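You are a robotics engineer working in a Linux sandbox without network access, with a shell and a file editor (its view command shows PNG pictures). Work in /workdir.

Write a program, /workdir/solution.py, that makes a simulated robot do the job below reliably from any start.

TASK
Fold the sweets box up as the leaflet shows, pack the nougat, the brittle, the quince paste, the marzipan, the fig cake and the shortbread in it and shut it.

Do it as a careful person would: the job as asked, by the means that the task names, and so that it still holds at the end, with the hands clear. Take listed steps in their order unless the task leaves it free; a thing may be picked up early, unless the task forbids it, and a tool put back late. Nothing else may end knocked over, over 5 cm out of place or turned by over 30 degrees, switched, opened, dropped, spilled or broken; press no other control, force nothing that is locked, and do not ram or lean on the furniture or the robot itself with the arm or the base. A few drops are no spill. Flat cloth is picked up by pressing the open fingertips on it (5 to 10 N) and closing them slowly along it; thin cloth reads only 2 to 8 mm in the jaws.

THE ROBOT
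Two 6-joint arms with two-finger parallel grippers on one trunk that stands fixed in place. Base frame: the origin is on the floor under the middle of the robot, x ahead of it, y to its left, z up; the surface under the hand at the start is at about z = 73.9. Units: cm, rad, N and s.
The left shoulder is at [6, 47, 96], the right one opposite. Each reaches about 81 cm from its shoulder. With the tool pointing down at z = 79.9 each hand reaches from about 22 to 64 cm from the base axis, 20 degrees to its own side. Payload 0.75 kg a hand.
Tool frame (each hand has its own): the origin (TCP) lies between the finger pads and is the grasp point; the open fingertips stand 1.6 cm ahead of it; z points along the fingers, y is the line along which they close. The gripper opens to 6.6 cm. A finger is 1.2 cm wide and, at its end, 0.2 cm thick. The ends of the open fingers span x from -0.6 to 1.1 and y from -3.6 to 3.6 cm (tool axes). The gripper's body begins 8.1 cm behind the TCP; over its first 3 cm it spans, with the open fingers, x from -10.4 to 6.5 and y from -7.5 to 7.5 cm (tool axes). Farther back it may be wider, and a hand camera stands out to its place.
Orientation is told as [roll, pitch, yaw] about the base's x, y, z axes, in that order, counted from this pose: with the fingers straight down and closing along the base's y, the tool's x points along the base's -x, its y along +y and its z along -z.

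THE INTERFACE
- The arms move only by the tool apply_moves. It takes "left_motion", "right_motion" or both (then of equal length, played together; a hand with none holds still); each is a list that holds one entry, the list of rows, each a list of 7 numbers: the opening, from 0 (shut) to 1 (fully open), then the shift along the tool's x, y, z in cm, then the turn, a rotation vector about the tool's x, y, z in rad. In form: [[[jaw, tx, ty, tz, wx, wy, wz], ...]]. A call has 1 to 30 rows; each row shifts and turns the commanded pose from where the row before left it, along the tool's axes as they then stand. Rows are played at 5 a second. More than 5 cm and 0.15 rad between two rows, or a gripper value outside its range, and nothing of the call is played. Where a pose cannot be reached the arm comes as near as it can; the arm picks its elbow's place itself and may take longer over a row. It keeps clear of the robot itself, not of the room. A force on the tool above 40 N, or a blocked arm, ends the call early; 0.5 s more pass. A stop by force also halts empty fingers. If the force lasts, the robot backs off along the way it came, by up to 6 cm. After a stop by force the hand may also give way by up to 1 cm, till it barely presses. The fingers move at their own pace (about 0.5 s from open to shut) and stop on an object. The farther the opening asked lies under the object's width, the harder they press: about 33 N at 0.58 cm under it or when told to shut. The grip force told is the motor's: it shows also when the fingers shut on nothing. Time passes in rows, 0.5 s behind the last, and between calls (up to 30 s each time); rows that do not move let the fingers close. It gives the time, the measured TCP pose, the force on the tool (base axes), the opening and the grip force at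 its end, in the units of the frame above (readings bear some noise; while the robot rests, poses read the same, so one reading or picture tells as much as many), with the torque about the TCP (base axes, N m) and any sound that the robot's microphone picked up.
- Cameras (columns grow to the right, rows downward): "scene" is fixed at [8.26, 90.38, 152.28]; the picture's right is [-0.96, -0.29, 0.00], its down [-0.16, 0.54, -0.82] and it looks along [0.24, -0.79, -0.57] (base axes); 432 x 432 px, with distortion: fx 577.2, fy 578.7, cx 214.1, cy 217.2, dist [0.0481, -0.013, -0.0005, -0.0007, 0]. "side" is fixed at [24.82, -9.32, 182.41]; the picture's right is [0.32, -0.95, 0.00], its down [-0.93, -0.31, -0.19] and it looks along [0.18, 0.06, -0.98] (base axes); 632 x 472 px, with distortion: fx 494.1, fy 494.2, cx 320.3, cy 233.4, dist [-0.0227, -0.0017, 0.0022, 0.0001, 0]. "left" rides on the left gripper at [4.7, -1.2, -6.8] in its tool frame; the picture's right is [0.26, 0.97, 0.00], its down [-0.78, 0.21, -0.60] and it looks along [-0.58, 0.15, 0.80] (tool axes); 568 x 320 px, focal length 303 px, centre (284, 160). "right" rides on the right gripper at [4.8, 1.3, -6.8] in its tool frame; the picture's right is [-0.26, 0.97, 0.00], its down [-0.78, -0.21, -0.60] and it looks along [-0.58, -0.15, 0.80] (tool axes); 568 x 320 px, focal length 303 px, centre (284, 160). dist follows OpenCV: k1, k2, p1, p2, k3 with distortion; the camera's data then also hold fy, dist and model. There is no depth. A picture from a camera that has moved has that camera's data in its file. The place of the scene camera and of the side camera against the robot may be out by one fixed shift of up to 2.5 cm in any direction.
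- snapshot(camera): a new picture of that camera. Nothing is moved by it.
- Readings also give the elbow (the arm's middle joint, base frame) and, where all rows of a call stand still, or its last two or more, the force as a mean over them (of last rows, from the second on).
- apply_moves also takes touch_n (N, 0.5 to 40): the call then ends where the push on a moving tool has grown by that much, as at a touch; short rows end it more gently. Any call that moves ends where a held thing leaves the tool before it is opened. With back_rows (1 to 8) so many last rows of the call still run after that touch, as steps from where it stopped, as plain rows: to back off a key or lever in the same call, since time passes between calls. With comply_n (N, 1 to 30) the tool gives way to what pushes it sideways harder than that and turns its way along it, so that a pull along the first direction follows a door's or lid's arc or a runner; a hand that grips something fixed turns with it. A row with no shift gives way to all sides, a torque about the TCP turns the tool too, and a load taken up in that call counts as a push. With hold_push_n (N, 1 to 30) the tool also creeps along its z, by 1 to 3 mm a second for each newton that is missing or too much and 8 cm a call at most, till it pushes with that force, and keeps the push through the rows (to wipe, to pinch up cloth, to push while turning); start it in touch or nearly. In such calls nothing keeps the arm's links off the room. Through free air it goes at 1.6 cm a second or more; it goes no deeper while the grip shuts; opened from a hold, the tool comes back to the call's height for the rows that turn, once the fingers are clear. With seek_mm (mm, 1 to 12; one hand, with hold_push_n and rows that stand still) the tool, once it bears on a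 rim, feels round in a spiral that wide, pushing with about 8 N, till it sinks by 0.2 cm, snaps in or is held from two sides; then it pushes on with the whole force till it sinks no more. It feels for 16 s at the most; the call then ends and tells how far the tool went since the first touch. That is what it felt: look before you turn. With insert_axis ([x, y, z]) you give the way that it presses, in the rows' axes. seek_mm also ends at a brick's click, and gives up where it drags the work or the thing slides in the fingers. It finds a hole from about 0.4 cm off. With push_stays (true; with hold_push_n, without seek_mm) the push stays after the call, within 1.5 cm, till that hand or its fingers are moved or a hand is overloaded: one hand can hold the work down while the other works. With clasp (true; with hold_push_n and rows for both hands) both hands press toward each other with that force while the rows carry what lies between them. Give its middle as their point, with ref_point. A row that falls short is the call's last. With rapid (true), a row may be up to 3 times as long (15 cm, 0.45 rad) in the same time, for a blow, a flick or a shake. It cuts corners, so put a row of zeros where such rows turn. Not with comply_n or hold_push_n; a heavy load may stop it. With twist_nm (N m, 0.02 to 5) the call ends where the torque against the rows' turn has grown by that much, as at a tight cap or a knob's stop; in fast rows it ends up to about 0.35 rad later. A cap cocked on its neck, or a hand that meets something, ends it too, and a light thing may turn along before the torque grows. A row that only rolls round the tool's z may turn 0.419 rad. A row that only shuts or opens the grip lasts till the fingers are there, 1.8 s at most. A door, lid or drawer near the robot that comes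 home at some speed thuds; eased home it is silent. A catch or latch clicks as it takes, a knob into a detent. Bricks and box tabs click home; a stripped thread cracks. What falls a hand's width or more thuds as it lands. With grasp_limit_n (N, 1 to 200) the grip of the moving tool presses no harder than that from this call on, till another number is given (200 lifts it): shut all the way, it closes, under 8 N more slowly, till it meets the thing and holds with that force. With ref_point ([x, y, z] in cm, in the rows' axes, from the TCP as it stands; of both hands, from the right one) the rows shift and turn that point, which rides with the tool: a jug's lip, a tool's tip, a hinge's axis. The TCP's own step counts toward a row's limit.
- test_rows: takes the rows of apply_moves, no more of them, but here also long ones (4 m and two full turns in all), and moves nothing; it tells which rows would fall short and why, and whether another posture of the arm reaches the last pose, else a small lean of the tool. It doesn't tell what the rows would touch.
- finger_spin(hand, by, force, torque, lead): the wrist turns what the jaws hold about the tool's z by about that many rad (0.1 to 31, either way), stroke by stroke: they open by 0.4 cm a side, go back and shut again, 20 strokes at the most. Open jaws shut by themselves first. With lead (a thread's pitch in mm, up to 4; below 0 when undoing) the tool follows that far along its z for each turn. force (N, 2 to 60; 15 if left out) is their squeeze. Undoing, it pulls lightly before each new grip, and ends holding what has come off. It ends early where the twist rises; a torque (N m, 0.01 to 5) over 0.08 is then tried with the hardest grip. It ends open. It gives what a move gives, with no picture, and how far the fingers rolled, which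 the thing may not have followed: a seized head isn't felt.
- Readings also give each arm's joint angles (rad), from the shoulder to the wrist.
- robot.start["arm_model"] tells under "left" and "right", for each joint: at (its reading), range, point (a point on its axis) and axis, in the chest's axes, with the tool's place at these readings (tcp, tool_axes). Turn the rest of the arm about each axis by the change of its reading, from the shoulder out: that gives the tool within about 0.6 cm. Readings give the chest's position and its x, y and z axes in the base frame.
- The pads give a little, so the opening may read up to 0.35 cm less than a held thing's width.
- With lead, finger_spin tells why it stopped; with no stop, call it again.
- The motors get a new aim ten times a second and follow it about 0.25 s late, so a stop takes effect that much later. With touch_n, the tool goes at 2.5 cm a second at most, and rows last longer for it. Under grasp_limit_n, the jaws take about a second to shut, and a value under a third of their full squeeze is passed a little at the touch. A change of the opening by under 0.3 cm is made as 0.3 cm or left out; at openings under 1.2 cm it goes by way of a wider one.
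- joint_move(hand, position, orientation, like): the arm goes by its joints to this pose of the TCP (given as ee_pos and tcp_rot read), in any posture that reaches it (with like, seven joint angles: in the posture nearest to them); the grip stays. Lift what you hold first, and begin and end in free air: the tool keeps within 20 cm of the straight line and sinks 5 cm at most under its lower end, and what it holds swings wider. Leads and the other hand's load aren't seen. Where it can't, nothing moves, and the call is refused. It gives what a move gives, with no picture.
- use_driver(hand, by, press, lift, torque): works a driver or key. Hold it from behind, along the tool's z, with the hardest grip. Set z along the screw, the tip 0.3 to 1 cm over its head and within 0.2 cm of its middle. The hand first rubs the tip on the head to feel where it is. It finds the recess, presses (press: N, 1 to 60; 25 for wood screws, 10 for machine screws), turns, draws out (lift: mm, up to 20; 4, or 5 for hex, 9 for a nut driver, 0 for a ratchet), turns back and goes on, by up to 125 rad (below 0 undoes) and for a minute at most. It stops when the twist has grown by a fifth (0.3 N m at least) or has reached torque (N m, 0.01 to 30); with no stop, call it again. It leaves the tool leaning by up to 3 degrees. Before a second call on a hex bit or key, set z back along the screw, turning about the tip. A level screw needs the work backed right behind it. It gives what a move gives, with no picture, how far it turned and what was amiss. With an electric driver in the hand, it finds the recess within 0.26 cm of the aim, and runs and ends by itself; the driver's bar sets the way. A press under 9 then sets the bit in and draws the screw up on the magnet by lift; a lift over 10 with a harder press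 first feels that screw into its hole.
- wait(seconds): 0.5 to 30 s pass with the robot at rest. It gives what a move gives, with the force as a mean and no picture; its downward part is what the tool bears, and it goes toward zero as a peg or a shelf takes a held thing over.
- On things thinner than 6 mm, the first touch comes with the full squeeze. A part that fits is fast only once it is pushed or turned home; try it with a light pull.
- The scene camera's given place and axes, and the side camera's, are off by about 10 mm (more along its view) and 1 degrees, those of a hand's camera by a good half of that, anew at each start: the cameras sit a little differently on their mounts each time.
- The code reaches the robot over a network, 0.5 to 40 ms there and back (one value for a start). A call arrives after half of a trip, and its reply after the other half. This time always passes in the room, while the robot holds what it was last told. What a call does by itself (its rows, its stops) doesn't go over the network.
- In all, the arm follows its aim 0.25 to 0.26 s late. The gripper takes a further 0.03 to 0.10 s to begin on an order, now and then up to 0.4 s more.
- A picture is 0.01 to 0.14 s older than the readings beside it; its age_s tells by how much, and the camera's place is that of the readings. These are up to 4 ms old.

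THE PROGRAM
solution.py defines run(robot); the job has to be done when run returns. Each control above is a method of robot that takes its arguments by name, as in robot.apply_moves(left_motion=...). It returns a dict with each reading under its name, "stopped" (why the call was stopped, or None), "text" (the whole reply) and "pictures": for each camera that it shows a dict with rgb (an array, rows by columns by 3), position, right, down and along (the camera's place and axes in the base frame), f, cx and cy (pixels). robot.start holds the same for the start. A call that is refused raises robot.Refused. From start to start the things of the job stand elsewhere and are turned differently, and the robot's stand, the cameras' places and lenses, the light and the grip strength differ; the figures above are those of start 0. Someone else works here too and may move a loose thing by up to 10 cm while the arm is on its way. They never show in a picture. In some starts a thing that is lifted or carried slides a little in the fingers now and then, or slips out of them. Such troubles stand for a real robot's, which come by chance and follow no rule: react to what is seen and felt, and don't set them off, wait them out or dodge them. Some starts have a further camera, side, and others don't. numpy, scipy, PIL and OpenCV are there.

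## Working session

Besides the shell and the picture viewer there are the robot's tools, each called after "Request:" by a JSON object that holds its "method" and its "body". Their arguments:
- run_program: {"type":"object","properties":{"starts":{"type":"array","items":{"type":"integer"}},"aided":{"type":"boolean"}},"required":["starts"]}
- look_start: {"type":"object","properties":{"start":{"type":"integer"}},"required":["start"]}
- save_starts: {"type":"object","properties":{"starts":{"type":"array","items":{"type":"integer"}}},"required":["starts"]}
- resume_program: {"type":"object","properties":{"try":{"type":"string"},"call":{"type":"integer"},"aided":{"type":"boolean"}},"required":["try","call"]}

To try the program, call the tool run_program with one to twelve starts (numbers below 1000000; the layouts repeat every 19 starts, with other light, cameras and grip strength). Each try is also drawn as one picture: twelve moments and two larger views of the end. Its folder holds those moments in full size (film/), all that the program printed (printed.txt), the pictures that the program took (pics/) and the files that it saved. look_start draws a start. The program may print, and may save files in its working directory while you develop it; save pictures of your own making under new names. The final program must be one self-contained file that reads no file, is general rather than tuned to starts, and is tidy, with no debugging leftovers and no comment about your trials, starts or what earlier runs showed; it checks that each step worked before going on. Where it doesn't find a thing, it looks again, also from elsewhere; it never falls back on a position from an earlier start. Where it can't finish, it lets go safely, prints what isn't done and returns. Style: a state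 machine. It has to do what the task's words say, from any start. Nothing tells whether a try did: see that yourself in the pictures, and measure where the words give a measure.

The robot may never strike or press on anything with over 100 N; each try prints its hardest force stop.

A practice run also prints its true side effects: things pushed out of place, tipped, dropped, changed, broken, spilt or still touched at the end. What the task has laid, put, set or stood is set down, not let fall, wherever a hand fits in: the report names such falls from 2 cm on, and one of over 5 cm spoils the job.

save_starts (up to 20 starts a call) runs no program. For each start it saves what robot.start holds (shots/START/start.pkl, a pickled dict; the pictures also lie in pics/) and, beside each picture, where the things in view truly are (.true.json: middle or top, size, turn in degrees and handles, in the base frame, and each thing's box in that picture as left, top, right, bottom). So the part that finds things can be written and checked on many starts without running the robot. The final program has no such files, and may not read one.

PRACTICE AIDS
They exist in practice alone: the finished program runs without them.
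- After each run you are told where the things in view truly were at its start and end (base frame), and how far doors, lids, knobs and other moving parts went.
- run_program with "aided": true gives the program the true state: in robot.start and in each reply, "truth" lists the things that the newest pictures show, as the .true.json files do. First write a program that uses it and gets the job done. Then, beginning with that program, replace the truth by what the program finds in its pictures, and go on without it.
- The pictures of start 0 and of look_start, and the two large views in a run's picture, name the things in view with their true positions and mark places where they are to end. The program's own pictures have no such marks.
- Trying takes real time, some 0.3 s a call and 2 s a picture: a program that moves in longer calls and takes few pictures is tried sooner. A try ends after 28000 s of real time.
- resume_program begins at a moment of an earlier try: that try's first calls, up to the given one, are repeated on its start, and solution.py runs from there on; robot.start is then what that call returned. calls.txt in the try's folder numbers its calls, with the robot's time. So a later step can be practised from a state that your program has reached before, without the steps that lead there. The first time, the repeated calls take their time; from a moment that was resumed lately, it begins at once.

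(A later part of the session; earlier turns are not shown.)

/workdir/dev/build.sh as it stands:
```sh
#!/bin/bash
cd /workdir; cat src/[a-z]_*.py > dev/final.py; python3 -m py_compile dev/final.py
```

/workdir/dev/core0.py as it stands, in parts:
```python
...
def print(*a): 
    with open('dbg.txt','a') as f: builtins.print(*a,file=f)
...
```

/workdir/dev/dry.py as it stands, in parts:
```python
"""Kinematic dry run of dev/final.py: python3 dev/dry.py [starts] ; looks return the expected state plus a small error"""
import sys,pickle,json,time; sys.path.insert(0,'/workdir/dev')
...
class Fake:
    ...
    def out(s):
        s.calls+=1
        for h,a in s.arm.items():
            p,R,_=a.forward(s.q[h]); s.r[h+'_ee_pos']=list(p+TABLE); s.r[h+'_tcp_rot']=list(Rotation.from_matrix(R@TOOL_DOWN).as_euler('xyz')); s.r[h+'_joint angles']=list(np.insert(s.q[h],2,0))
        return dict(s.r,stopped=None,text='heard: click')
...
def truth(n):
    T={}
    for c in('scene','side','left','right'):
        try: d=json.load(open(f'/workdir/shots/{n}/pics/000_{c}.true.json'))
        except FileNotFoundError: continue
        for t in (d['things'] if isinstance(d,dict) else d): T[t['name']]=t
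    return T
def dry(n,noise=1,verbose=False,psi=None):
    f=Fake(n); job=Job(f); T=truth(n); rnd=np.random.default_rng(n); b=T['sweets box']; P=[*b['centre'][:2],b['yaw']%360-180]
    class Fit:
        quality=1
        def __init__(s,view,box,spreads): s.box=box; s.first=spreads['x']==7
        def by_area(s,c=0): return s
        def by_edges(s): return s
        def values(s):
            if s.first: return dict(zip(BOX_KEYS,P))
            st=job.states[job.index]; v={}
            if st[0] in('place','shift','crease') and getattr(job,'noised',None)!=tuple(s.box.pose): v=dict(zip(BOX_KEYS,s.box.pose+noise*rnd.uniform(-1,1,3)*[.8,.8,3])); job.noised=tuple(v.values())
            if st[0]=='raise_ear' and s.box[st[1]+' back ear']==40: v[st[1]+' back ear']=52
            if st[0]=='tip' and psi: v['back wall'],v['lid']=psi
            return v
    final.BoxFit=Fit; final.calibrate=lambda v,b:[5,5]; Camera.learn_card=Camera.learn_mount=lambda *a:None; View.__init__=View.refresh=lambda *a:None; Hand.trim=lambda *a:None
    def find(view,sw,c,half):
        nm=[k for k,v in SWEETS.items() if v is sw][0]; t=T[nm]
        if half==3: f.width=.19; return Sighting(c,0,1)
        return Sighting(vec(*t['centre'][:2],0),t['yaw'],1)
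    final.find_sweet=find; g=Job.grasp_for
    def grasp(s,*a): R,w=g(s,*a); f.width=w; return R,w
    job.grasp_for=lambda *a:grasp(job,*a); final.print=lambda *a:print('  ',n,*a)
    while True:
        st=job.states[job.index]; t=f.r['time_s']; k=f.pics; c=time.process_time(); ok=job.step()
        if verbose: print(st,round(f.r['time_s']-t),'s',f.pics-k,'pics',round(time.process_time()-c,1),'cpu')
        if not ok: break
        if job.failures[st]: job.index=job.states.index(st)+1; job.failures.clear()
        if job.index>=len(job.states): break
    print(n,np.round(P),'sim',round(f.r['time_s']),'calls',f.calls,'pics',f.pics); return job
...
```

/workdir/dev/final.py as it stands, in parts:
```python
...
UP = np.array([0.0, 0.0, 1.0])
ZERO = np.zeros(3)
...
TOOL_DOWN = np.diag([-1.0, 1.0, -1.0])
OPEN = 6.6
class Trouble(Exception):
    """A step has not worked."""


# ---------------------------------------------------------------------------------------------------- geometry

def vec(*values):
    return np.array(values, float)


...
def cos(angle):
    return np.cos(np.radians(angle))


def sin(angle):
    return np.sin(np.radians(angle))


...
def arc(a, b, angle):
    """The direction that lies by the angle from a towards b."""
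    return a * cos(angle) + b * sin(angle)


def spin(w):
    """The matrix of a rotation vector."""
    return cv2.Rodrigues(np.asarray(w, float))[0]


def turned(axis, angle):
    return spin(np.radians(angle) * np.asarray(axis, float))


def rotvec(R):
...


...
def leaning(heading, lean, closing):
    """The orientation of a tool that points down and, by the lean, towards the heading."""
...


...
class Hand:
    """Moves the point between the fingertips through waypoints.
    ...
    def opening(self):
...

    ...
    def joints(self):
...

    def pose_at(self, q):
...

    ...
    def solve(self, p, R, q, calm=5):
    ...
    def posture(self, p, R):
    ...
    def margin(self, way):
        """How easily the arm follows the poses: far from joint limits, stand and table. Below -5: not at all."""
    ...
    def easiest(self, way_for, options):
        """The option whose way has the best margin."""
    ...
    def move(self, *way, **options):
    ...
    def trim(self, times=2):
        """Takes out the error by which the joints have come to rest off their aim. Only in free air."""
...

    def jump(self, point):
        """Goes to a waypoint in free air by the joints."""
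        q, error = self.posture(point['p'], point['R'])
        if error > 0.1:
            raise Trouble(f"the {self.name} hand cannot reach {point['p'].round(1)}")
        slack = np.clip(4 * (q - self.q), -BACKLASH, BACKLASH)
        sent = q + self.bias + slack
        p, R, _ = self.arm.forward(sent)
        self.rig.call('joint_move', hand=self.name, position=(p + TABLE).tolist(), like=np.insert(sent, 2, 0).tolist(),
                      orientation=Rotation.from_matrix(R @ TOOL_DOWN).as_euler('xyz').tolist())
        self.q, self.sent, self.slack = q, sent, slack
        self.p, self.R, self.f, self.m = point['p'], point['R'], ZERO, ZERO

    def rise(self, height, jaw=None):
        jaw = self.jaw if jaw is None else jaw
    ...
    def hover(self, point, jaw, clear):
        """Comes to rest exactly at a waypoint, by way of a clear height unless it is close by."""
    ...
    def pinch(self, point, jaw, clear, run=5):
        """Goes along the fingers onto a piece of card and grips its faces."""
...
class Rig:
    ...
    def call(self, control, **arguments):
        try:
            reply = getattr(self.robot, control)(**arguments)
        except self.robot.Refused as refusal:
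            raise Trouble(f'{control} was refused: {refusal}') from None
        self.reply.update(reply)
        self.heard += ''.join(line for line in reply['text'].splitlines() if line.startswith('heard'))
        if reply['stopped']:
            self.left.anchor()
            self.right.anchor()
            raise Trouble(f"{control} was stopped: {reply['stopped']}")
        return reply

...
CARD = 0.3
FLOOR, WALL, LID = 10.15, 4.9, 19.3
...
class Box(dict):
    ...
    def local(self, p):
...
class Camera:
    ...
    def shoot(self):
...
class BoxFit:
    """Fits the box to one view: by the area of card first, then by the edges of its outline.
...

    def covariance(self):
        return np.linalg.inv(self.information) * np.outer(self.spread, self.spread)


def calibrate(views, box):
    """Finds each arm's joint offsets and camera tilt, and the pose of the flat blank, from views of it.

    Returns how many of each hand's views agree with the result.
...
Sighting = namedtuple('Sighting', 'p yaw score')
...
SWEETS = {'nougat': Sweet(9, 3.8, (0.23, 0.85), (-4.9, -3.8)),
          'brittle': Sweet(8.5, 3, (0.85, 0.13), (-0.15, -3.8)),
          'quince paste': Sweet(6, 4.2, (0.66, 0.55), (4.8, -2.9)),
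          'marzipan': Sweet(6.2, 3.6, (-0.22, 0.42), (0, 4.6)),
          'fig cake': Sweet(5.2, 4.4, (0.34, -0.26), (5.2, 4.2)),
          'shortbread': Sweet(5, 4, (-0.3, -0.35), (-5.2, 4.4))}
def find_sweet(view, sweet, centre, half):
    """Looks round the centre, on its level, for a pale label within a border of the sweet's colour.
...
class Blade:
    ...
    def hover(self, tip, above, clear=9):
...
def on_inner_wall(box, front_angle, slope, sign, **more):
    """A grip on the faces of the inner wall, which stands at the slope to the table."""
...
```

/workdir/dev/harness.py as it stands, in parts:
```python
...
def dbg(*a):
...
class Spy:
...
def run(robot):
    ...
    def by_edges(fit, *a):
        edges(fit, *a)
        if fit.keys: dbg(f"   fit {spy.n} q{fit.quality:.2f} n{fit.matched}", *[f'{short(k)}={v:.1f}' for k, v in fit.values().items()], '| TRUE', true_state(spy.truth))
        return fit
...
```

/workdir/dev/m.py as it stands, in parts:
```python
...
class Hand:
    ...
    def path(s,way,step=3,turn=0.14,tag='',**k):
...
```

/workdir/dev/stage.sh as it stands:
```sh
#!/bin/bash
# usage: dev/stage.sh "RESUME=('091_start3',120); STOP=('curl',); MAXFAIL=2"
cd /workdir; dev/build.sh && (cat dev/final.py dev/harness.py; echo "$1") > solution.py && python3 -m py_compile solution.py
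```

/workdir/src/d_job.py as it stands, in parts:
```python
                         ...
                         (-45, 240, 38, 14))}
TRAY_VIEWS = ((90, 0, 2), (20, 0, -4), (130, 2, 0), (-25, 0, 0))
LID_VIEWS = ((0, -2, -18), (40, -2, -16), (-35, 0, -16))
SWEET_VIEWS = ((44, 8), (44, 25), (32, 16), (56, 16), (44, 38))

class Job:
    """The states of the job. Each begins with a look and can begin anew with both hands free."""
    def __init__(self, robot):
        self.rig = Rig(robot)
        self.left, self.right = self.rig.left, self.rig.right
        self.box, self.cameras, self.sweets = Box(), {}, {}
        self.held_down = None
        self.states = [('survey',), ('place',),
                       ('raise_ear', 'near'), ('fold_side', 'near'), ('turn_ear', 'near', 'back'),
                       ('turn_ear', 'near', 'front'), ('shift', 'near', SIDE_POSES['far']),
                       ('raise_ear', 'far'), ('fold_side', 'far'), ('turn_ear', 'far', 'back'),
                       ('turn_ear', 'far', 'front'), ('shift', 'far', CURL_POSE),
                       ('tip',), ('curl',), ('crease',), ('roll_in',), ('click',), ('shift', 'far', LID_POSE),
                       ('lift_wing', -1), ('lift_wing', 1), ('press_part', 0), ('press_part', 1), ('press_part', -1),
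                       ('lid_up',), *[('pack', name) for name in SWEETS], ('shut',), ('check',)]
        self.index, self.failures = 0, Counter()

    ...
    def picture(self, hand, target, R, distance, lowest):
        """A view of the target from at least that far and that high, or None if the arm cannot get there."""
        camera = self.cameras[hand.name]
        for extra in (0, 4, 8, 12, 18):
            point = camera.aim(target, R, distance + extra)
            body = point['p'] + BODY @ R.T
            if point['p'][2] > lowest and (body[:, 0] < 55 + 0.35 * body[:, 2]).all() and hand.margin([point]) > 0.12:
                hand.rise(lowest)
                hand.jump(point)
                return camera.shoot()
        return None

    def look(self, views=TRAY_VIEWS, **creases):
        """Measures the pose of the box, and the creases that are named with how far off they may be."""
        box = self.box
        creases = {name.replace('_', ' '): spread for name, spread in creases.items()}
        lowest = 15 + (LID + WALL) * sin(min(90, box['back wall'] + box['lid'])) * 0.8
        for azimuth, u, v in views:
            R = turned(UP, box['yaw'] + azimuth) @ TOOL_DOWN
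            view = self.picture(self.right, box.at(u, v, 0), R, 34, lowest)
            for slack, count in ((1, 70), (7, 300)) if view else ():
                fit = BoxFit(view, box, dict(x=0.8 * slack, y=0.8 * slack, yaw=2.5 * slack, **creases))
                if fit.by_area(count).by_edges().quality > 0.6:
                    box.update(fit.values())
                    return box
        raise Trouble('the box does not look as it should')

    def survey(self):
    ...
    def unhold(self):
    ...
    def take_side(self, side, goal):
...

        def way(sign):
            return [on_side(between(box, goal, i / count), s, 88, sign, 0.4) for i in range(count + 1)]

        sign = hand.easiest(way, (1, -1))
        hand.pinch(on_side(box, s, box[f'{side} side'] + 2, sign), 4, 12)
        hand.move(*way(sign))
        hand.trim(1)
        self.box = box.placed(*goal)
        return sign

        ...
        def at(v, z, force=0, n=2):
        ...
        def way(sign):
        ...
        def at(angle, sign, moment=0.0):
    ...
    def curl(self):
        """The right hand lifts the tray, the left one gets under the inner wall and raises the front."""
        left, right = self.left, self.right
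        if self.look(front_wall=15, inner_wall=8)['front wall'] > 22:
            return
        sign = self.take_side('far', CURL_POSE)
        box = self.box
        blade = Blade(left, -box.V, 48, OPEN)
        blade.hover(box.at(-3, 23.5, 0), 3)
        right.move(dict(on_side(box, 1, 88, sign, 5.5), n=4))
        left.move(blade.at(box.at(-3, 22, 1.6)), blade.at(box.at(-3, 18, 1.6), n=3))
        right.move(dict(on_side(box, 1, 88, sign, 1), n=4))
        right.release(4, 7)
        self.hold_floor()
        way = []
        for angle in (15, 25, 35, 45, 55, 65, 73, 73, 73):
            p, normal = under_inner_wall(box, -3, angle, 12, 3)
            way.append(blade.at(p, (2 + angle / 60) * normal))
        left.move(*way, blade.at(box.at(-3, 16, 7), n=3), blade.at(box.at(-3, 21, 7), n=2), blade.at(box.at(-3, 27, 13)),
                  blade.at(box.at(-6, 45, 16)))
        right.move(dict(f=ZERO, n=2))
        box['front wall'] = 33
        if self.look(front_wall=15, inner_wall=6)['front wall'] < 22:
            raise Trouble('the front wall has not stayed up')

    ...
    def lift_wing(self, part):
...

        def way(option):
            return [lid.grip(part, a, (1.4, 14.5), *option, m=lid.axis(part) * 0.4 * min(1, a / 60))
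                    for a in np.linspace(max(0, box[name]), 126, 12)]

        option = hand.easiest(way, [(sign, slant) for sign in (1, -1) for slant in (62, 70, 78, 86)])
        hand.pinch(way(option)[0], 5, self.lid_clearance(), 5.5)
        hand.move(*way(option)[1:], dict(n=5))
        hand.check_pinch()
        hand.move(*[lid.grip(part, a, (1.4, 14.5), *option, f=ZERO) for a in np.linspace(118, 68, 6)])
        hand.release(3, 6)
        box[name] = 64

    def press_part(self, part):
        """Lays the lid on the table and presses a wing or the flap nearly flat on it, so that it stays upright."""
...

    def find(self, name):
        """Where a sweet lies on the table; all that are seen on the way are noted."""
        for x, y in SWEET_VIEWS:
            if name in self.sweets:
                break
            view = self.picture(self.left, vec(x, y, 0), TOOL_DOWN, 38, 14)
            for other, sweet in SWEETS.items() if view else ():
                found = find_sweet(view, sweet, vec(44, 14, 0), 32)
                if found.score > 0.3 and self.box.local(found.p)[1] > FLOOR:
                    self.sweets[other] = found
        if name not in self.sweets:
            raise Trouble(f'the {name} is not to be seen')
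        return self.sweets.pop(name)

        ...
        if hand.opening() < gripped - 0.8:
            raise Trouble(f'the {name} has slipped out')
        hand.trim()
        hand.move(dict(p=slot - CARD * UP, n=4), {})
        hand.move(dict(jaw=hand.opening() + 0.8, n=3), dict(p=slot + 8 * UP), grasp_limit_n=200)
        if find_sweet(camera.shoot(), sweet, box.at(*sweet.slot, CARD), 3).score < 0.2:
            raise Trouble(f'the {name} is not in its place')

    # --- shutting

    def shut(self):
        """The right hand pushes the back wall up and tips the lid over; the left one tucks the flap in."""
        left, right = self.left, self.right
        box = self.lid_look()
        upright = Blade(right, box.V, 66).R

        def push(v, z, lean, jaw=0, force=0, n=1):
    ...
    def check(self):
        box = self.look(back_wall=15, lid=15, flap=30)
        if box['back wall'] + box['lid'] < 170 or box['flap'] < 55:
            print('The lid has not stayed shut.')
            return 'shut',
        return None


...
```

```bash
cd /workdir && cat > dev/ed.py <<'E'
"""tiny edit helper: from ed import *; sub('d_job', old, new)"""
def sub(f, old, new):
    p = f'/workdir/src/{f}.py' if '/' not in f else f'/workdir/{f}'; s = open(p).read()
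    assert s.count(old) == 1, (f, s.count(old), old[:70])
    open(p, 'w').write(s.replace(old, new))
E
cd dev && python3 - <<'E'
from ed import *
sub('a_motion','''    """A step has not worked."""
''','''    """A step has not worked."""


class Refusal(Trouble):
    """The robot has refused a call, and nothing has moved."""
''')
sub('a_motion',"raise Trouble(f'{control} was refused","raise Refusal(f'{control} was refused")
sub('a_motion','''    def jump(self, point):
        """Goes to a waypoint in free air by the joints."""
        q, error = self.posture(point['p'], point['R'])
        if error > 0.1:
            raise Trouble(f"the {self.name} hand cannot reach {point['p'].round(1)}")
        slack''','''    def jump(self, point):
        """Goes to a waypoint in free air by the joints; if the robot finds no way, by way of a higher posture."""
        q, error = self.posture(point['p'], point['R'])
        if error > 0.1:
            raise Trouble(f"the {self.name} hand cannot reach {point['p'].round(1)}")
        try:
            self.swing(q)
        except Refusal:
            self.swing((self.q + q) / 2 - vec(0, 0.2, 0, 0, 0, 0))
            self.swing(q)
        self.p, self.R = point['p'], point['R']

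    def swing(self, q):
        slack''')
sub('a_motion','''        self.q, self.sent, self.slack = q, sent, slack
        self.p, self.R, self.f, self.m = point['p'], point['R'], ZERO, ZERO
''','''        self.q, self.sent, self.slack, self.f, self.m = q, sent, slack, ZERO, ZERO
        self.p, self.R = self.pose_at(q)
''')
sub('d_job','''TRAY_VIEWS = ((90, 0, 2), (20, 0, -4), (130, 2, 0), (-25, 0, 0))
LID_VIEWS = ((0, -2, -18), (40, -2, -16), (-35, 0, -16))
''','''TRAY_VIEWS = ((75, 0, -6), (20, -2, -5), (110, 3, -5), (-20, 0, 0))
FRONT_VIEWS = ((-20, 2, 3), (0, 0, 0), (-45, 0, -3), (45, -5, -3))
LID_VIEWS = ((90, 0, -15), (70, 0, -20), (120, -3, -17), (20, 0, -15))
''')
sub('d_job','''                hand.rise(lowest)
                hand.jump(point)
                return camera.shoot()
''','''                hand.rise(lowest, OPEN)
                with suppress(Refusal):
                    hand.jump(point)
                    return camera.shoot()
''')
sub('d_job','''        for azimuth, u, v in views:
            R = turned(UP, box['yaw'] + azimuth) @ TOOL_DOWN
            view = self.picture(self.right, box.at(u, v, 0), R, 34, lowest)
            for slack, count in ((1, 70), (7, 300)) if view else ():
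                fit = BoxFit(view, box, dict(x=0.8 * slack, y=0.8 * slack, yaw=2.5 * slack, **creases))
                if fit.by_area(count).by_edges().quality > 0.6:
                    box.update(fit.values())
                    return box
        raise Trouble('the box does not look as it should')
''','''        seen = False
        for azimuth, u, v in views:
            R = turned(UP, box['yaw'] + azimuth) @ TOOL_DOWN
            view = self.picture(self.right, box.at(u, v, 0), R, 36, lowest)
            for slack, count in ((1, 70), (7, 300)) if view else ():
                fit = BoxFit(view, box, dict(x=0.8 * slack, y=0.8 * slack, yaw=2.5 * slack, **creases))
                if fit.by_area(count).by_edges().quality > 0.65:
                    box.update(fit.values())
                    if fit.doubt() < 4.5:
                        return box
                    seen = True
                    break
        if not seen:
            raise Trouble('the box does not look as it should')
        return box
''')
sub('b_vision','''    def covariance(self):
        return np.linalg.inv(self.information) * np.outer(self.spread, self.spread)
''','''    def covariance(self):
        return np.linalg.inv(self.information) * np.outer(self.spread, self.spread)

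    def doubt(self):
        """The largest standard error of the values."""
        return np.sqrt(np.diag(self.covariance())[:-6].max())
''')
s=open('../src/d_job.py').read()
s=s.replace("self.look(front_wall=","self.look(FRONT_VIEWS, front_wall=")
s=s.replace('''self.look(back_wall=15, lid=15, flap=30)
        if box['back wall'] + box['lid'] < 170 or box['flap'] < 55:''','''self.look(back_wall=15, lid=15)
        if box['back wall'] + box['lid'] < 170:''')
open('../src/d_job.py','w').write(s)
sub('d_job','''        def way(sign):
            rolling = [on_inner_wall(box, front, a, sign, m=0.25 * box.U, f=-3 * UP) for a in np.linspace(70, 146, 10)]
            return rolling + [on_inner_wall(box, a, 146, sign, m=0.35 * box.U, f=-9 * UP) for a in np.linspace(front, 14, 3)]

        sign = hand.easiest(way, (1, -1))
        p = on_inner_wall(box, front, front + box['inner wall'], sign)['p']
        hand.pinch(dict(p=p, R=on_inner_wall(box, front, 62, sign)['R']), 4.5, 8, 6.5)
        hand.move(*way(sign), dict(n=20))
''','''        def way(option):
            sign, slope = option
            p, R = on_inner_wall(box, front, front + box['inner wall'], sign)['p'], on_inner_wall(box, front, slope, sign)['R']
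            return [dict(p=p - 4.5 * R[:, 2], R=R), dict(p=p, R=R),
                    *[on_inner_wall(box, front, a, sign, m=0.25 * box.U, f=-3 * UP) for a in np.linspace(slope + 6, 146, 10)],
                    *[on_inner_wall(box, a, 146, sign, m=0.35 * box.U, f=-9 * UP) for a in np.linspace(front, 14, 3)]]

        slope = next((slope for slope in (62, 66, 70) if max(hand.margin(way((s, slope))[:2]) for s in (1, -1)) > 0.03), 74)
        option = hand.easiest(way, [(1, slope), (-1, slope)])
        sign = option[0]
        hand.pinch(way(option)[1], 4.5, 8, 4.5)
        hand.move(*way(option)[2:], dict(n=20))
''')
sub('dev/dry.py',"        def by_edges(s): return s\n","        def by_edges(s): return s\n        def doubt(s): return 0\n")
sub('dev/harness.py','''q{fit.quality:.2f} n{fit.matched}"''','''q{fit.quality:.2f} n{fit.matched} d{fit.doubt():.1f}"''')
E
cd .. && dev/build.sh && (python3 dev/dry.py 0 1 2 3 4 5 6 7 8 9 > /tmp/v1.txt & python3 dev/dry.py 10 11 12 13 14 15 16 17 18 > /tmp/v2.txt; wait); cat /tmp/v1.txt /tmp/v2.txt | cut -c1-150
```

```text
0 [ 50. -20.   0.] sim 698 calls 433 pics 64
1 [ 41. -17.  -4.] sim 700 calls 435 pics 65
2 [ 40. -20.   6.] sim 700 calls 435 pics 65
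   3 ('pack', 'nougat'): the left hand cannot reach [ 29.2 -19.3   6.7]
3 [ 37. -13.   0.] sim 696 calls 434 pics 64
4 [ 41. -21.  14.] sim 697 calls 433 pics 64
5 [ 47. -24. -21.] sim 698 calls 434 pics 65
   6 ('pack', 'nougat'): the left hand cannot reach [ 28.5 -18.7   6.8]
6 [ 42. -18.  24.] sim 693 calls 432 pics 63
7 [ 38. -21. -27.] sim 700 calls 435 pics 65
   8 ('pack', 'nougat'): the left hand cannot reach [ 28.8 -20.    7.1]
8 [ 38. -15. -24.] sim 698 calls 434 pics 64
9 [ 41. -16.  32.] sim 697 calls 433 pics 64
   10 ('pack', 'nougat'): the left hand cannot reach [ 29.5 -19.1   6.8]
10 [ 39. -22. -14.] sim 696 calls 434 pics 64
   11 ('pack', 'brittle'): the left hand cannot reach [29.4  2.7  4.5]
   11 ('pack', 'quince paste'): the left hand cannot reach [34.3  3.7  4.5]
11 [ 43. -22. -13.] sim 692 calls 433 pics 63
12 [ 35. -22. -12.] sim 700 calls 435 pics 65
   13 ('pack', 'nougat'): the left hand cannot reach [ 28.7 -19.6   6.7]
13 [ 46. -22.   2.] sim 693 calls 432 pics 63
14 [ 40. -16.   3.] sim 700 calls 435 pics 65
15 [ 40. -14. -11.] sim 700 calls 435 pics 65
16 [ 38. -20.  26.] sim 697 calls 433 pics 64
17 [ 41. -15.   1.] sim 698 calls 435 pics 65
   18 ('pack', 'nougat'): the left hand cannot reach [ 30.  -18.9   6.8]
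18 [ 47. -15.   5.] sim 693 calls 432 pics 63
```

```bash
cd /workdir/dev && cat > /tmp/d.py <<'E'
import sys; sys.path.insert(0,'/workdir/dev')
import dry, final, numpy as np
P=final.Hand.plan
def plan(h,way):
    try: return P(h,way)
    except final.Trouble as e:
        print('q0',h.q, h.p, h.R[:,2]); q=h.q; p,R=h.p,h.R
        for w in way:
            p1,R1=w.get('p',p),w.get('R',R)
            for t in np.linspace(0,1,6)[1:]:
                q,er=h.solve(p+t*(p1-p),R@final.spin(t*final.rotvec(R.T@R1)),q); print('   ',q,round(er,2))
            p,R=p1,R1
            if er>.1: break
        print(h.arm.low,h.arm.high); raise SystemExit
final.Hand.plan=plan
dry.dry(11)
E
python3 /tmp/d.py
```

```text
q0 [ 1.08  0.51  2.27 -1.77  0.54  2.57] [33.7  17.9   0.65] [ 0.63 -0.11 -0.77]
    [ 1.08  0.49  2.28 -1.75  0.54  2.55] 0.0
    [ 1.08  0.47  2.28 -1.72  0.53  2.51] 0.0
    [ 1.08  0.45  2.28 -1.69  0.53  2.48] 0.0
    [ 1.08  0.43  2.29 -1.66  0.53  2.44] 0.0
    [ 1.08  0.41  2.29 -1.63  0.53  2.41] 0.0
    [ 1.08  0.4   2.28 -1.82  0.42  2.38] 0.01
    [ 1.06  0.4   2.25 -2.06  0.3   2.4 ] 0.02
    [ 1.04  0.42  2.19 -2.35  0.17  2.48] 0.03
    [ 1.04  0.45  2.08 -2.32 -0.01  2.25] 0.29
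    [ 0.99  0.5   1.97 -1.84 -0.23  1.54] 0.04
    [ 0.99  0.5   1.97 -1.72 -0.23  1.42] 0.01
    [ 1.    0.5   1.96 -1.73 -0.23  1.44] 0.0
    [ 1.    0.5   1.93 -1.79 -0.23  1.51] 0.0
    [ 1.01  0.5   1.91 -1.88 -0.23  1.6 ] 0.01
    [ 1.01  0.51  1.89 -1.97 -0.24  1.7 ] 0.01
    [ 1.04  0.59  1.73 -2.2  -0.26  1.96] 0.01
    [ 1.06  0.68  1.55 -2.46 -0.32  2.25] 0.01
    [ 1.09  0.78  1.34 -2.66 -0.4   2.48] 0.01
    [ 1.11  0.91  1.09 -2.8  -0.51  2.64] 0.0
    [ 1.12  1.08  0.74 -2.89 -0.67  2.76] 0.0
    [ 1.12  1.09  0.74 -2.89 -0.66  2.76] 0.0
    [ 1.12  1.1   0.74 -2.89 -0.65  2.75] 0.0
    [ 1.12  1.11  0.74 -2.89 -0.64  2.75] 0.0
    [ 1.12  1.12  0.74 -2.88 -0.63  2.74] 0.0
    [ 1.12  1.14  0.74 -2.88 -0.62  2.74] 0.0
[-3.05 -1.82  0.03 -3.05 -1.83 -3.05] [3.05 1.22 3.11 3.05 2.2  3.05]
```

```bash
cd /workdir/dev && python3 - <<'E'
import dry
for n in (0,3,5,8,11,14,17):
    T=dry.truth(n); print(n,{k:(v.get('centre'),v.get('size'),v.get('yaw'),v.get('tilt')) for k,v in T.items() if 'sweets box' not in k and k not in dry.SWEETS}, [T[k]['centre'][:2] for k in ('fig cake','shortbread')])
E
python3 sheet.py ../view/a.png 3 0.6 ../shots/{11,8,5,0,14,12}/pics/000_scene.png
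```

```text
0 {} [[41.9, 7.6], [58.4, 13.4]]
3 {} [[57.0, 9.4], [53.8, 22.6]]
5 {} [[57.2, 6.5], [57.0, 18.2]]
8 {} [[56.6, 4.9], [60.6, 12.4]]
11 {} [[57.8, 1.8], [58.5, 17.5]]
14 {} [[59.5, 15.9], [61.7, 25.7]]
17 {} [[56.7, 9.2], [48.5, 11.5]]
```

View /workdir/view/a.png

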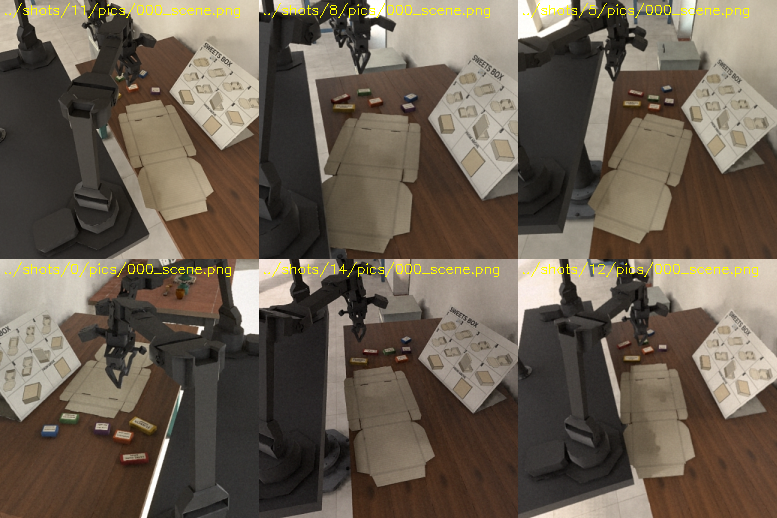

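```bash
cd /workdir/dev && python3 - <<'E'
from ed import *
s=open('../src/d_job.py').read()
a=s.index("    def find(self, name):"); b=s.index("    # --- shutting")
s=s[:a]+'''    def packed(self, name):
        """Where the latest look at the box shows the sweet in it, or None."""
        found = find_sweet(self.view, SWEETS[name], self.box.at(0, 0, CARD), 11)
        return found if found.score > 0.3 and np.abs(self.box.local(found.p)).max() < FLOOR else None

    def in_slot(self, name, found):
        return bool(found) and norm(self.box.local(found.p)[:2] - SWEETS[name].slot) < 2

    def find(self, name):
        """Where a sweet lies on the table; all that are seen on the way are noted."""
        for x, y in SWEET_VIEWS:
            if name in self.sweets:
                break
            view = self.picture(self.left, vec(x, y, 0), TOOL_DOWN, 38, 14)
            for other, sweet in SWEETS.items() if view else ():
                found = find_sweet(view, sweet, vec(44, 14, 0), 32)
                if found.score > 0.3 and np.abs(self.box.local(found.p)).max() > FLOOR:
                    self.sweets[other] = found
        if name not in self.sweets:
            raise Trouble(f'the {name} is not to be seen')
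        return self.sweets.pop(name)

    def way_to_pack(self, sweet, found):
        """The waypoints from a grasp of the sweet to just over its slot, and the width of that grasp.

        The hand has to lean to reach the slot, so it takes the sweet with as nearly that lean as it can.
        """
        hand, box, (u, v) = self.left, self.box, sweet.slot
        lean = next((lean for lean in range(12, 45, 3) if hand.margin(
            [dict(p=box.at(u, v - 1.5, z), R=leaning(-box.V, lean, box.U)) for z in (8, 1)]) > 0.03), 45)
        setting, options = leaning(-box.V, lean, box.U), []
        for turn in (0, 90, 180, 270) if sweet.length < 5.5 else (0, 180):
            for skew in (0, -12, 12):
                heading = arc(X, Y, found.yaw + turn + skew)
                if heading @ hand.heading(found.p) > -0.2:
                    options += [(abs(lean - own) + 1.5 * abs(skew) + 4 * (turn % 180 > 0), own, heading,
                                 sweet.length if turn % 180 else sweet.width) for own in range(lean, -1, -6)]
        for _, own, heading, width in sorted(options, key=lambda option: option[0]):
            R, over = leaning(heading, own, np.cross(UP, heading)), 6.6 + sin(lean - own) * sweet.length / 2
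            if hand.margin([dict(p=found.p + z * UP, R=R) for z in (8, 0.6)]) < 0.03:
                continue
            route = [found.p + 0.65 * UP]
            if np.abs(box.local(found.p)).max() < FLOOR:
                route += [found.p + over * UP]
            else:
                route += [found.p + 3.8 * UP, box.at(u, 19, 4.2), box.at(u, 15.5, over)]
            route += [box.at(u, v, over), box.at(u, v, 3.4)]
            ways = [[dict(p=p, R=R if i < turn else setting) for i, p in enumerate(route)] for turn in range(2, len(route) - 1)]
            margins = [hand.margin(way) for way in ways]
            if max(margins) > -5:
                return ways[int(np.argmax(margins))], width
        raise Trouble('the sweet is out of reach')

    def close_in(self, name, found):
        """Measures the sweet from near by, brings the open fingers over it and makes sure that it is still there."""
        hand, camera, sweet = self.left, self.cameras['left'], SWEETS[name]
        for _ in range(3):
            closing = self.way_to_pack(sweet, found)[0][0]['R'][:, 1]
            views = (self.picture(hand, found.p + UP, leaning(np.cross(closing, UP), lean, closing), 19, 8) for lean in (0, 12, 24))
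            view = next(filter(None, views), None)
            before, found = found, find_sweet(view, sweet, found.p, 13) if view else found
            if found.score < 0.25:
                raise Trouble(f'the {name} is not where it was')
            if norm(found.p - before.p) < 3:
                way, width = self.way_to_pack(sweet, found)
                hand.hover(dict(way[0], p=found.p + 3.3 * UP), min(OPEN, width + 2.2), 8)
                close = find_sweet(camera.shoot(), sweet, found.p, 1.5)
                if close.score > 0.2 and norm(close.p - found.p) < 1.2 and abs(sin(close.yaw - found.yaw)) < 0.25:
                    return way, width
        raise Trouble(f'the {name} does not keep its place')

    def pack(self, name):
        hand = self.left
        if self.held_down or self.failures['pack', name] or not self.view:
            self.unhold()
            self.look()
        found = self.packed(name)
        if self.in_slot(name, found):
            return
        way, width = self.close_in(name, found or self.find(name))
        hand.move(dict(way[0], n=3))
        hand.move(dict(jaw=0, n=6), grasp_limit_n=5)
        gripped = hand.opening()
        if not -0.7 < gripped - width < 0.9:
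            raise Trouble(f'the {name} is not in the fingers')
        try:
            hand.move(*way[1:])
            hand.trim()
        except Trouble:
            if hand.opening() > gripped - 0.8:
                hand.move(dict(p=hand.p + (way[-2]['p'] - hand.p) * UP), dict(way[0], p=way[0]['p'] + 6 * UP), dict(way[0], n=4))
            raise
        hand.move(dict(p=hand.p - 2.7 * UP, n=4), {})
        hand.move(dict(jaw=min(OPEN, gripped + 1), n=3), way[-2], dict(p=way[-2]['p'] + 24 * self.box.V + 4 * UP), grasp_limit_n=200)
        self.look()
        if not self.in_slot(name, self.packed(name)):
            raise Trouble(f'the {name} is not in its place')

'''+s[b:]
open('../src/d_job.py','w').write(s)
sub('d_job',"        self.held_down = None\n        self.states","        self.held_down = self.view = None\n        self.states")
sub('d_job',"                    box.update(fit.values())\n","                    box.update(fit.values())\n                    self.view = view\n")
sub('dev/dry.py',"""        if half==3: f.width=.19; return Sighting(c,0,1)
""","""        if half==11: w=f.width; f.width=.19; return Sighting(job.box.at(*sw.slot,.3),0,float(w>1))
""")
sub('dev/dry.py',"""g=Job.grasp_for
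    def grasp(s,*a): R,w=g(s,*a); f.width=w; return R,w
    job.grasp_for=lambda *a:grasp(job,*a);""","""g=Job.close_in
    def grasp(s,*a):
        R,w=g(s,*a); f.width=w; d=[round(np.degrees(np.arccos(-R[i]['R'][2,2]))) for i in(0,-1)]
        if abs(d[0]-d[1])>7: print('  ',n,a[0],'leans',d)
        return R,w
    job.close_in=lambda *a:grasp(job,*a);""")
E
cd .. && dev/build.sh && (python3 dev/dry.py 0 1 2 3 4 5 6 7 8 9 > /tmp/v1.txt & python3 dev/dry.py 10 11 12 13 14 15 16 17 18 > /tmp/v2.txt; wait); cat /tmp/v1.txt /tmp/v2.txt | cut -c1-150
```

```text
   0 nougat leans [21, 45]
0 [ 50. -20.   0.] sim 727 calls 447 pics 64
1 [ 41. -17.  -4.] sim 734 calls 450 pics 65
   2 nougat leans [27, 39]
   2 ('pack', 'brittle'): the left hand cannot reach [29.1  0.8  6.6]
2 [ 40. -20.   6.] sim 700 calls 430 pics 61
   3 quince paste leans [33, 45]
3 [ 37. -13.   0.] sim 731 calls 446 pics 65
4 [ 41. -21.  14.] sim 724 calls 445 pics 64
5 [ 47. -24. -21.] sim 731 calls 449 pics 65
   6 nougat leans [27, 39]
   6 brittle leans [21, 39]
6 [ 42. -18.  24.] sim 723 calls 442 pics 64
   7 nougat leans [24, 42]
   7 brittle leans [27, 45]
7 [ 38. -21. -27.] sim 723 calls 443 pics 65
   8 nougat leans [27, 45]
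   8 brittle leans [27, 45]
   8 ('pack', 'fig cake'): the sweet is out of reach
   8 ('pack', 'shortbread'): the sweet is out of reach
8 [ 38. -15. -24.] sim 695 calls 424 pics 59
   9 nougat leans [21, 39]
9 [ 41. -16.  32.] sim 723 calls 443 pics 64
   10 ('pack', 'nougat'): the left hand cannot reach [23.2  2.8  4.2]
   10 quince paste leans [33, 45]
   10 ('pack', 'fig cake'): the sweet is out of reach
10 [ 39. -22. -14.] sim 687 calls 421 pics 58
   11 ('pack', 'fig cake'): the sweet is out of reach
11 [ 43. -22. -13.] sim 717 calls 440 pics 62
   12 brittle leans [27, 45]
12 [ 35. -22. -12.] sim 729 calls 446 pics 65
   13 ('pack', 'nougat'): the left hand cannot reach [22.4  2.3  4.2]
   13 quince paste leans [33, 45]
   13 ('pack', 'shortbread'): the sweet is out of reach
13 [ 46. -22.   2.] sim 683 calls 419 pics 57
   14 brittle leans [33, 45]
14 [ 40. -16.   3.] sim 731 calls 448 pics 65
15 [ 40. -14. -11.] sim 729 calls 447 pics 65
   16 nougat leans [27, 39]
   16 brittle leans [24, 42]
16 [ 38. -20.  26.] sim 725 calls 444 pics 64
   17 nougat leans [21, 39]
   17 brittle leans [21, 39]
17 [ 41. -15.   1.] sim 721 calls 443 pics 65
   18 ('pack', 'brittle'): the left hand cannot reach [29.1  0.9  7. ]
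18 [ 47. -15.   5.] sim 705 calls 433 pics 60
```

```bash
cd /workdir/dev && grep -n -A32 "^def pack" lid_090.py | tail -40 | cut -c1-220; python3 - <<'E'
import dry, numpy as np
from final import *
for n in range(19):
    T=dry.truth(n); out=[]
    for k,s in SWEETS.items():
        t=T[k]; a=t['yaw']; e=abs(sin(a))*s.length/2+abs(cos(a))*s.width/2
        if t['centre'][0]<50: out.append((round(t['centre'][1]-e,1),t['centre'][0]))
    print(n,min(out),end='; ')
E
```

```text
233:def pack(b,n):
234-    h=b.L; l,w,u,v=SW[n]; t=b.truth[n]; c=A([*t['centre'][:2],TZ+.65]); V=b.B[:,1]; slot=b.W(u,v,.7); side=lambda d:np.cross(UP,d)
235-    for la in range(12,46,3):
236-        RP=lean(-V,la,side(-V))
237-        if h.margin([dict(p=slot+z*UP,R=RP) for z in (0,7)])>.03: break
238-    opts=[]
239-    for k in ((0,90,180,270) if l<5.5 else (0,180)):
240-        for mis in (0,-12,12):
241-            d=Rz(rad(t['yaw']+k+mis))[:,0]
242-            if d@azim(h,c)<0: continue
243-            for lb in range(0,46,5): opts.append((abs(lb-la)+1.5*abs(mis)+4*(k%180>0),lean(d,lb,side(d)),(w,l)[k%180>0],lb,mis))
244-    for _,R,g,lb,mis in sorted(opts,key=lambda o:o[0]):
245-        if h.margin([dict(p=c+z*UP,R=R) for z in (0,8)])>.03: break
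246-    h.rise(9,jaw=min(6.6,g+2.2)); h.jump(c+8*UP,R); h.path([dict(p=c+3.2*UP)]); h.trim(); h.path([dict(p=c,n=3)]); h.path([dict(jaw=0,n=6)],grasp_limit_n=5); f0=h.force()[2]
247-    h.path([dict(p=c+3.5*UP,n=3),dict(n=3)]); b.snap('left'); o=[la,lb,mis,h.opening(),b.last['left_finger_force'],b.truth[n]['tilt']]
248-    h.path([dict(p=b.W(u,15,8),R=RP),dict(p=slot+7*UP),dict(p=slot+3*UP)]); h.trim(); b.snap('left'); o+=[h.opening(),b.truth[n]['tilt']]
249-    h.path([dict(p=slot,n=4),{}]); o+=[h.force().round()]; h.path([dict(jaw=h.opening()+.8,n=3),dict(p=slot+8*UP)],grasp_limit_n=200); b.snap('left')
250-    print(n,*o,loc(b,A(b.truth[n]['centre'])),round(b.truth[n]['yaw']-yawof(b.B)-90)%180,b.c[:2])
251-def rake(b):
252-    h=b.R; V=b.B[:,1]; R=lean(V,8,b.B[:,0]); R=max((R,R@Rz(np.pi)),key=lambda R:-abs(h.posture(b.W(0,0,1),R)[0][5])); b.L.path([dict(p=b.W(0,20,12))]); h.rise(22,jaw=1.4); h.jump(b.W(0,6,20),R)
253-    for n in list(SW)[:3]:
254-        l,w,u,v=SW[n]; h.path([dict(p=b.W(u,v+l/2+1.4,6.5)),dict(p=b.W(u,v+l/2+1.4,3.5))]); h.trim(); h.path([dict(p=b.W(u,v+l/2+1.4,.9),n=2),dict(p=b.W(u,.6,.9),n=6),{},dict(p=b.W(u,1.6,1.2)),dict(p=b.W(u,2,6.5))])
255-    h.path([dict(p=b.W(0,0,20)),dict(p=b.W(0,-20,24))]); b.snap('side'); print('rake',*[(loc(b,A(b.truth[n]['centre'])),round(b.truth[n]['yaw']-yawof(b.B)-90)%180) for n in list(SW)[:3]],b.c[:2])
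256-def shut(b):
257-    L,R=b.L,b.R; c0=b.c.copy(); V=b.B[:,1]
258-    t=b.W(0,8.8,5.25); K=Blade(L,azim(L,t),56,0); L.path([dict(f=O,jaw=0)]); L.jump(**K.at(t+5*UP+2*V)); L.path([K.at(t+2*UP)]); L.trim(); L.path([K.at(t,n=3),K.at(t,-4*UP,n=2),K.at(t,-13*UP,n=2)]); lstate(b)
259-    at=vblock(b); be,la=lidnow(b); e=Lid(b,be,la); t=loc(b,e.H+16.5*e.e-1.5*e.n); R.rise(22,jaw=0)
260-    R.jump(**at(t[1]-10,t[2]+9,66)); R.path([at(t[1]-10,t[2],66),at(t[1],t[2],66)]); R.trim()
261-    def step(r):
262-        lstate(b,r)
263-        if norm(b.c-c0)>3: raise Unreach('box moved')
264-        if R.force()[2]>18 or R.force()@V<-15: raise Unreach('jam')
265-    step(R.path([at(-24,13,66),at(-18,13,66),at(-15.5,9,66,n=3),at(-14.5,4.3,66,n=4),at(-10.4,4.2,66,f=2,n=6)]))
0 (-0.9, 29.1); 1 (6.3, 41.2); 2 (6.7, 40.3); 3 (9.9, 42.2); 4 (2.4, 32.5); 5 (-0.7, 49.0); 6 (6.1, 43.4); 7 (5.9, 48.7); 8 (9.0, 30.6); 9 (6.9, 29.5); 10 (1.2, 43.5); 11 (4.3, 34.8); 12 (1.1, 31.8); 13 (4.5, 32.8); 14 (7.0, 33.1); 15 (9.1, 43.1); 16 (3.3, 30.2); 17 (7.6, 39.0); 18 (8.3, 47.5); 
```

```bash
cd /workdir/dev && python3 - <<'E'
from ed import *
sub('a_motion','''                if error > 0.1:
                    q, error = self.solve(self.p + t * (p - self.p), Q, q, 0)
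                if error > 0.1:
                    vars''','''                if error > 0.1 + 1.2 * (abs(q[4]) < 0.2):
                    q, error = self.solve(self.p + t * (p - self.p), Q, q, 0)
                if error > 0.1 + 1.2 * (abs(q[4]) < 0.2):
                    vars''')
sub('d_job',"box.at(u, v - 1.5, z)","box.at(u, v - 0.5, z)")
sub('d_job',"for own in range(lean, -1, -6)]","for own in range(0, 46, 3)]")
sub('d_job',"6.6 + sin(lean - own) * sweet.length / 2","6.6 + abs(sin(lean - own)) * sweet.length / 2")
sub('d_job','''                hand.hover(dict(way[0], p=found.p + 3.3 * UP), min(OPEN, width + 2.2), 8)
''','''                hand.jump(dict(way[0], p=found.p + 8 * UP))
                hand.hover(dict(way[0], p=found.p + 3.3 * UP), min(OPEN, width + 2.2), 8)
''')
E
cd .. && dev/build.sh && (python3 dev/dry.py 0 1 2 3 4 5 6 7 8 9 > /tmp/v1.txt & python3 dev/dry.py 10 11 12 13 14 15 16 17 18 > /tmp/v2.txt; wait); cat /tmp/v1.txt /tmp/v2.txt | grep -v " sim " | cut -c1-150
```

```text
   0 nougat leans [24, 42]
   0 marzipan leans [24, 15]
   2 nougat leans [27, 36]
   6 brittle leans [24, 36]
   7 nougat leans [24, 36]
   7 brittle leans [27, 39]
   8 nougat leans [30, 39]
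   8 brittle leans [30, 42]
   8 fig cake leans [33, 18]
   8 shortbread leans [21, 12]
   9 nougat leans [24, 36]
   10 brittle leans [15, 39]
   10 fig cake leans [36, 15]
   11 fig cake leans [30, 18]
   12 brittle leans [27, 42]
   13 brittle leans [18, 39]
   13 shortbread leans [33, 12]
   16 nougat leans [27, 36]
   16 brittle leans [24, 39]
   17 nougat leans [24, 33]
   17 brittle leans [21, 36]
```

```bash
cd /workdir && dev/stage.sh "MAXFAIL=2" && cat > dev/sum.sh <<'E'
#!/bin/bash
# summary of a batch: dev/sum.sh 093
for d in /workdir/runs/$1_*; do echo "## $(basename $d) $(grep '=== end' $d/dbg.txt | cut -c9-45) last: $(grep '=== (' $d/dbg.txt | tail -1 | cut -c5-50)"; grep -E "!!!|REFUSED|Error" $d/dbg.txt | cut -c1-170; done
E
chmod +x dev/sum.sh
```

```text
(no output)
```

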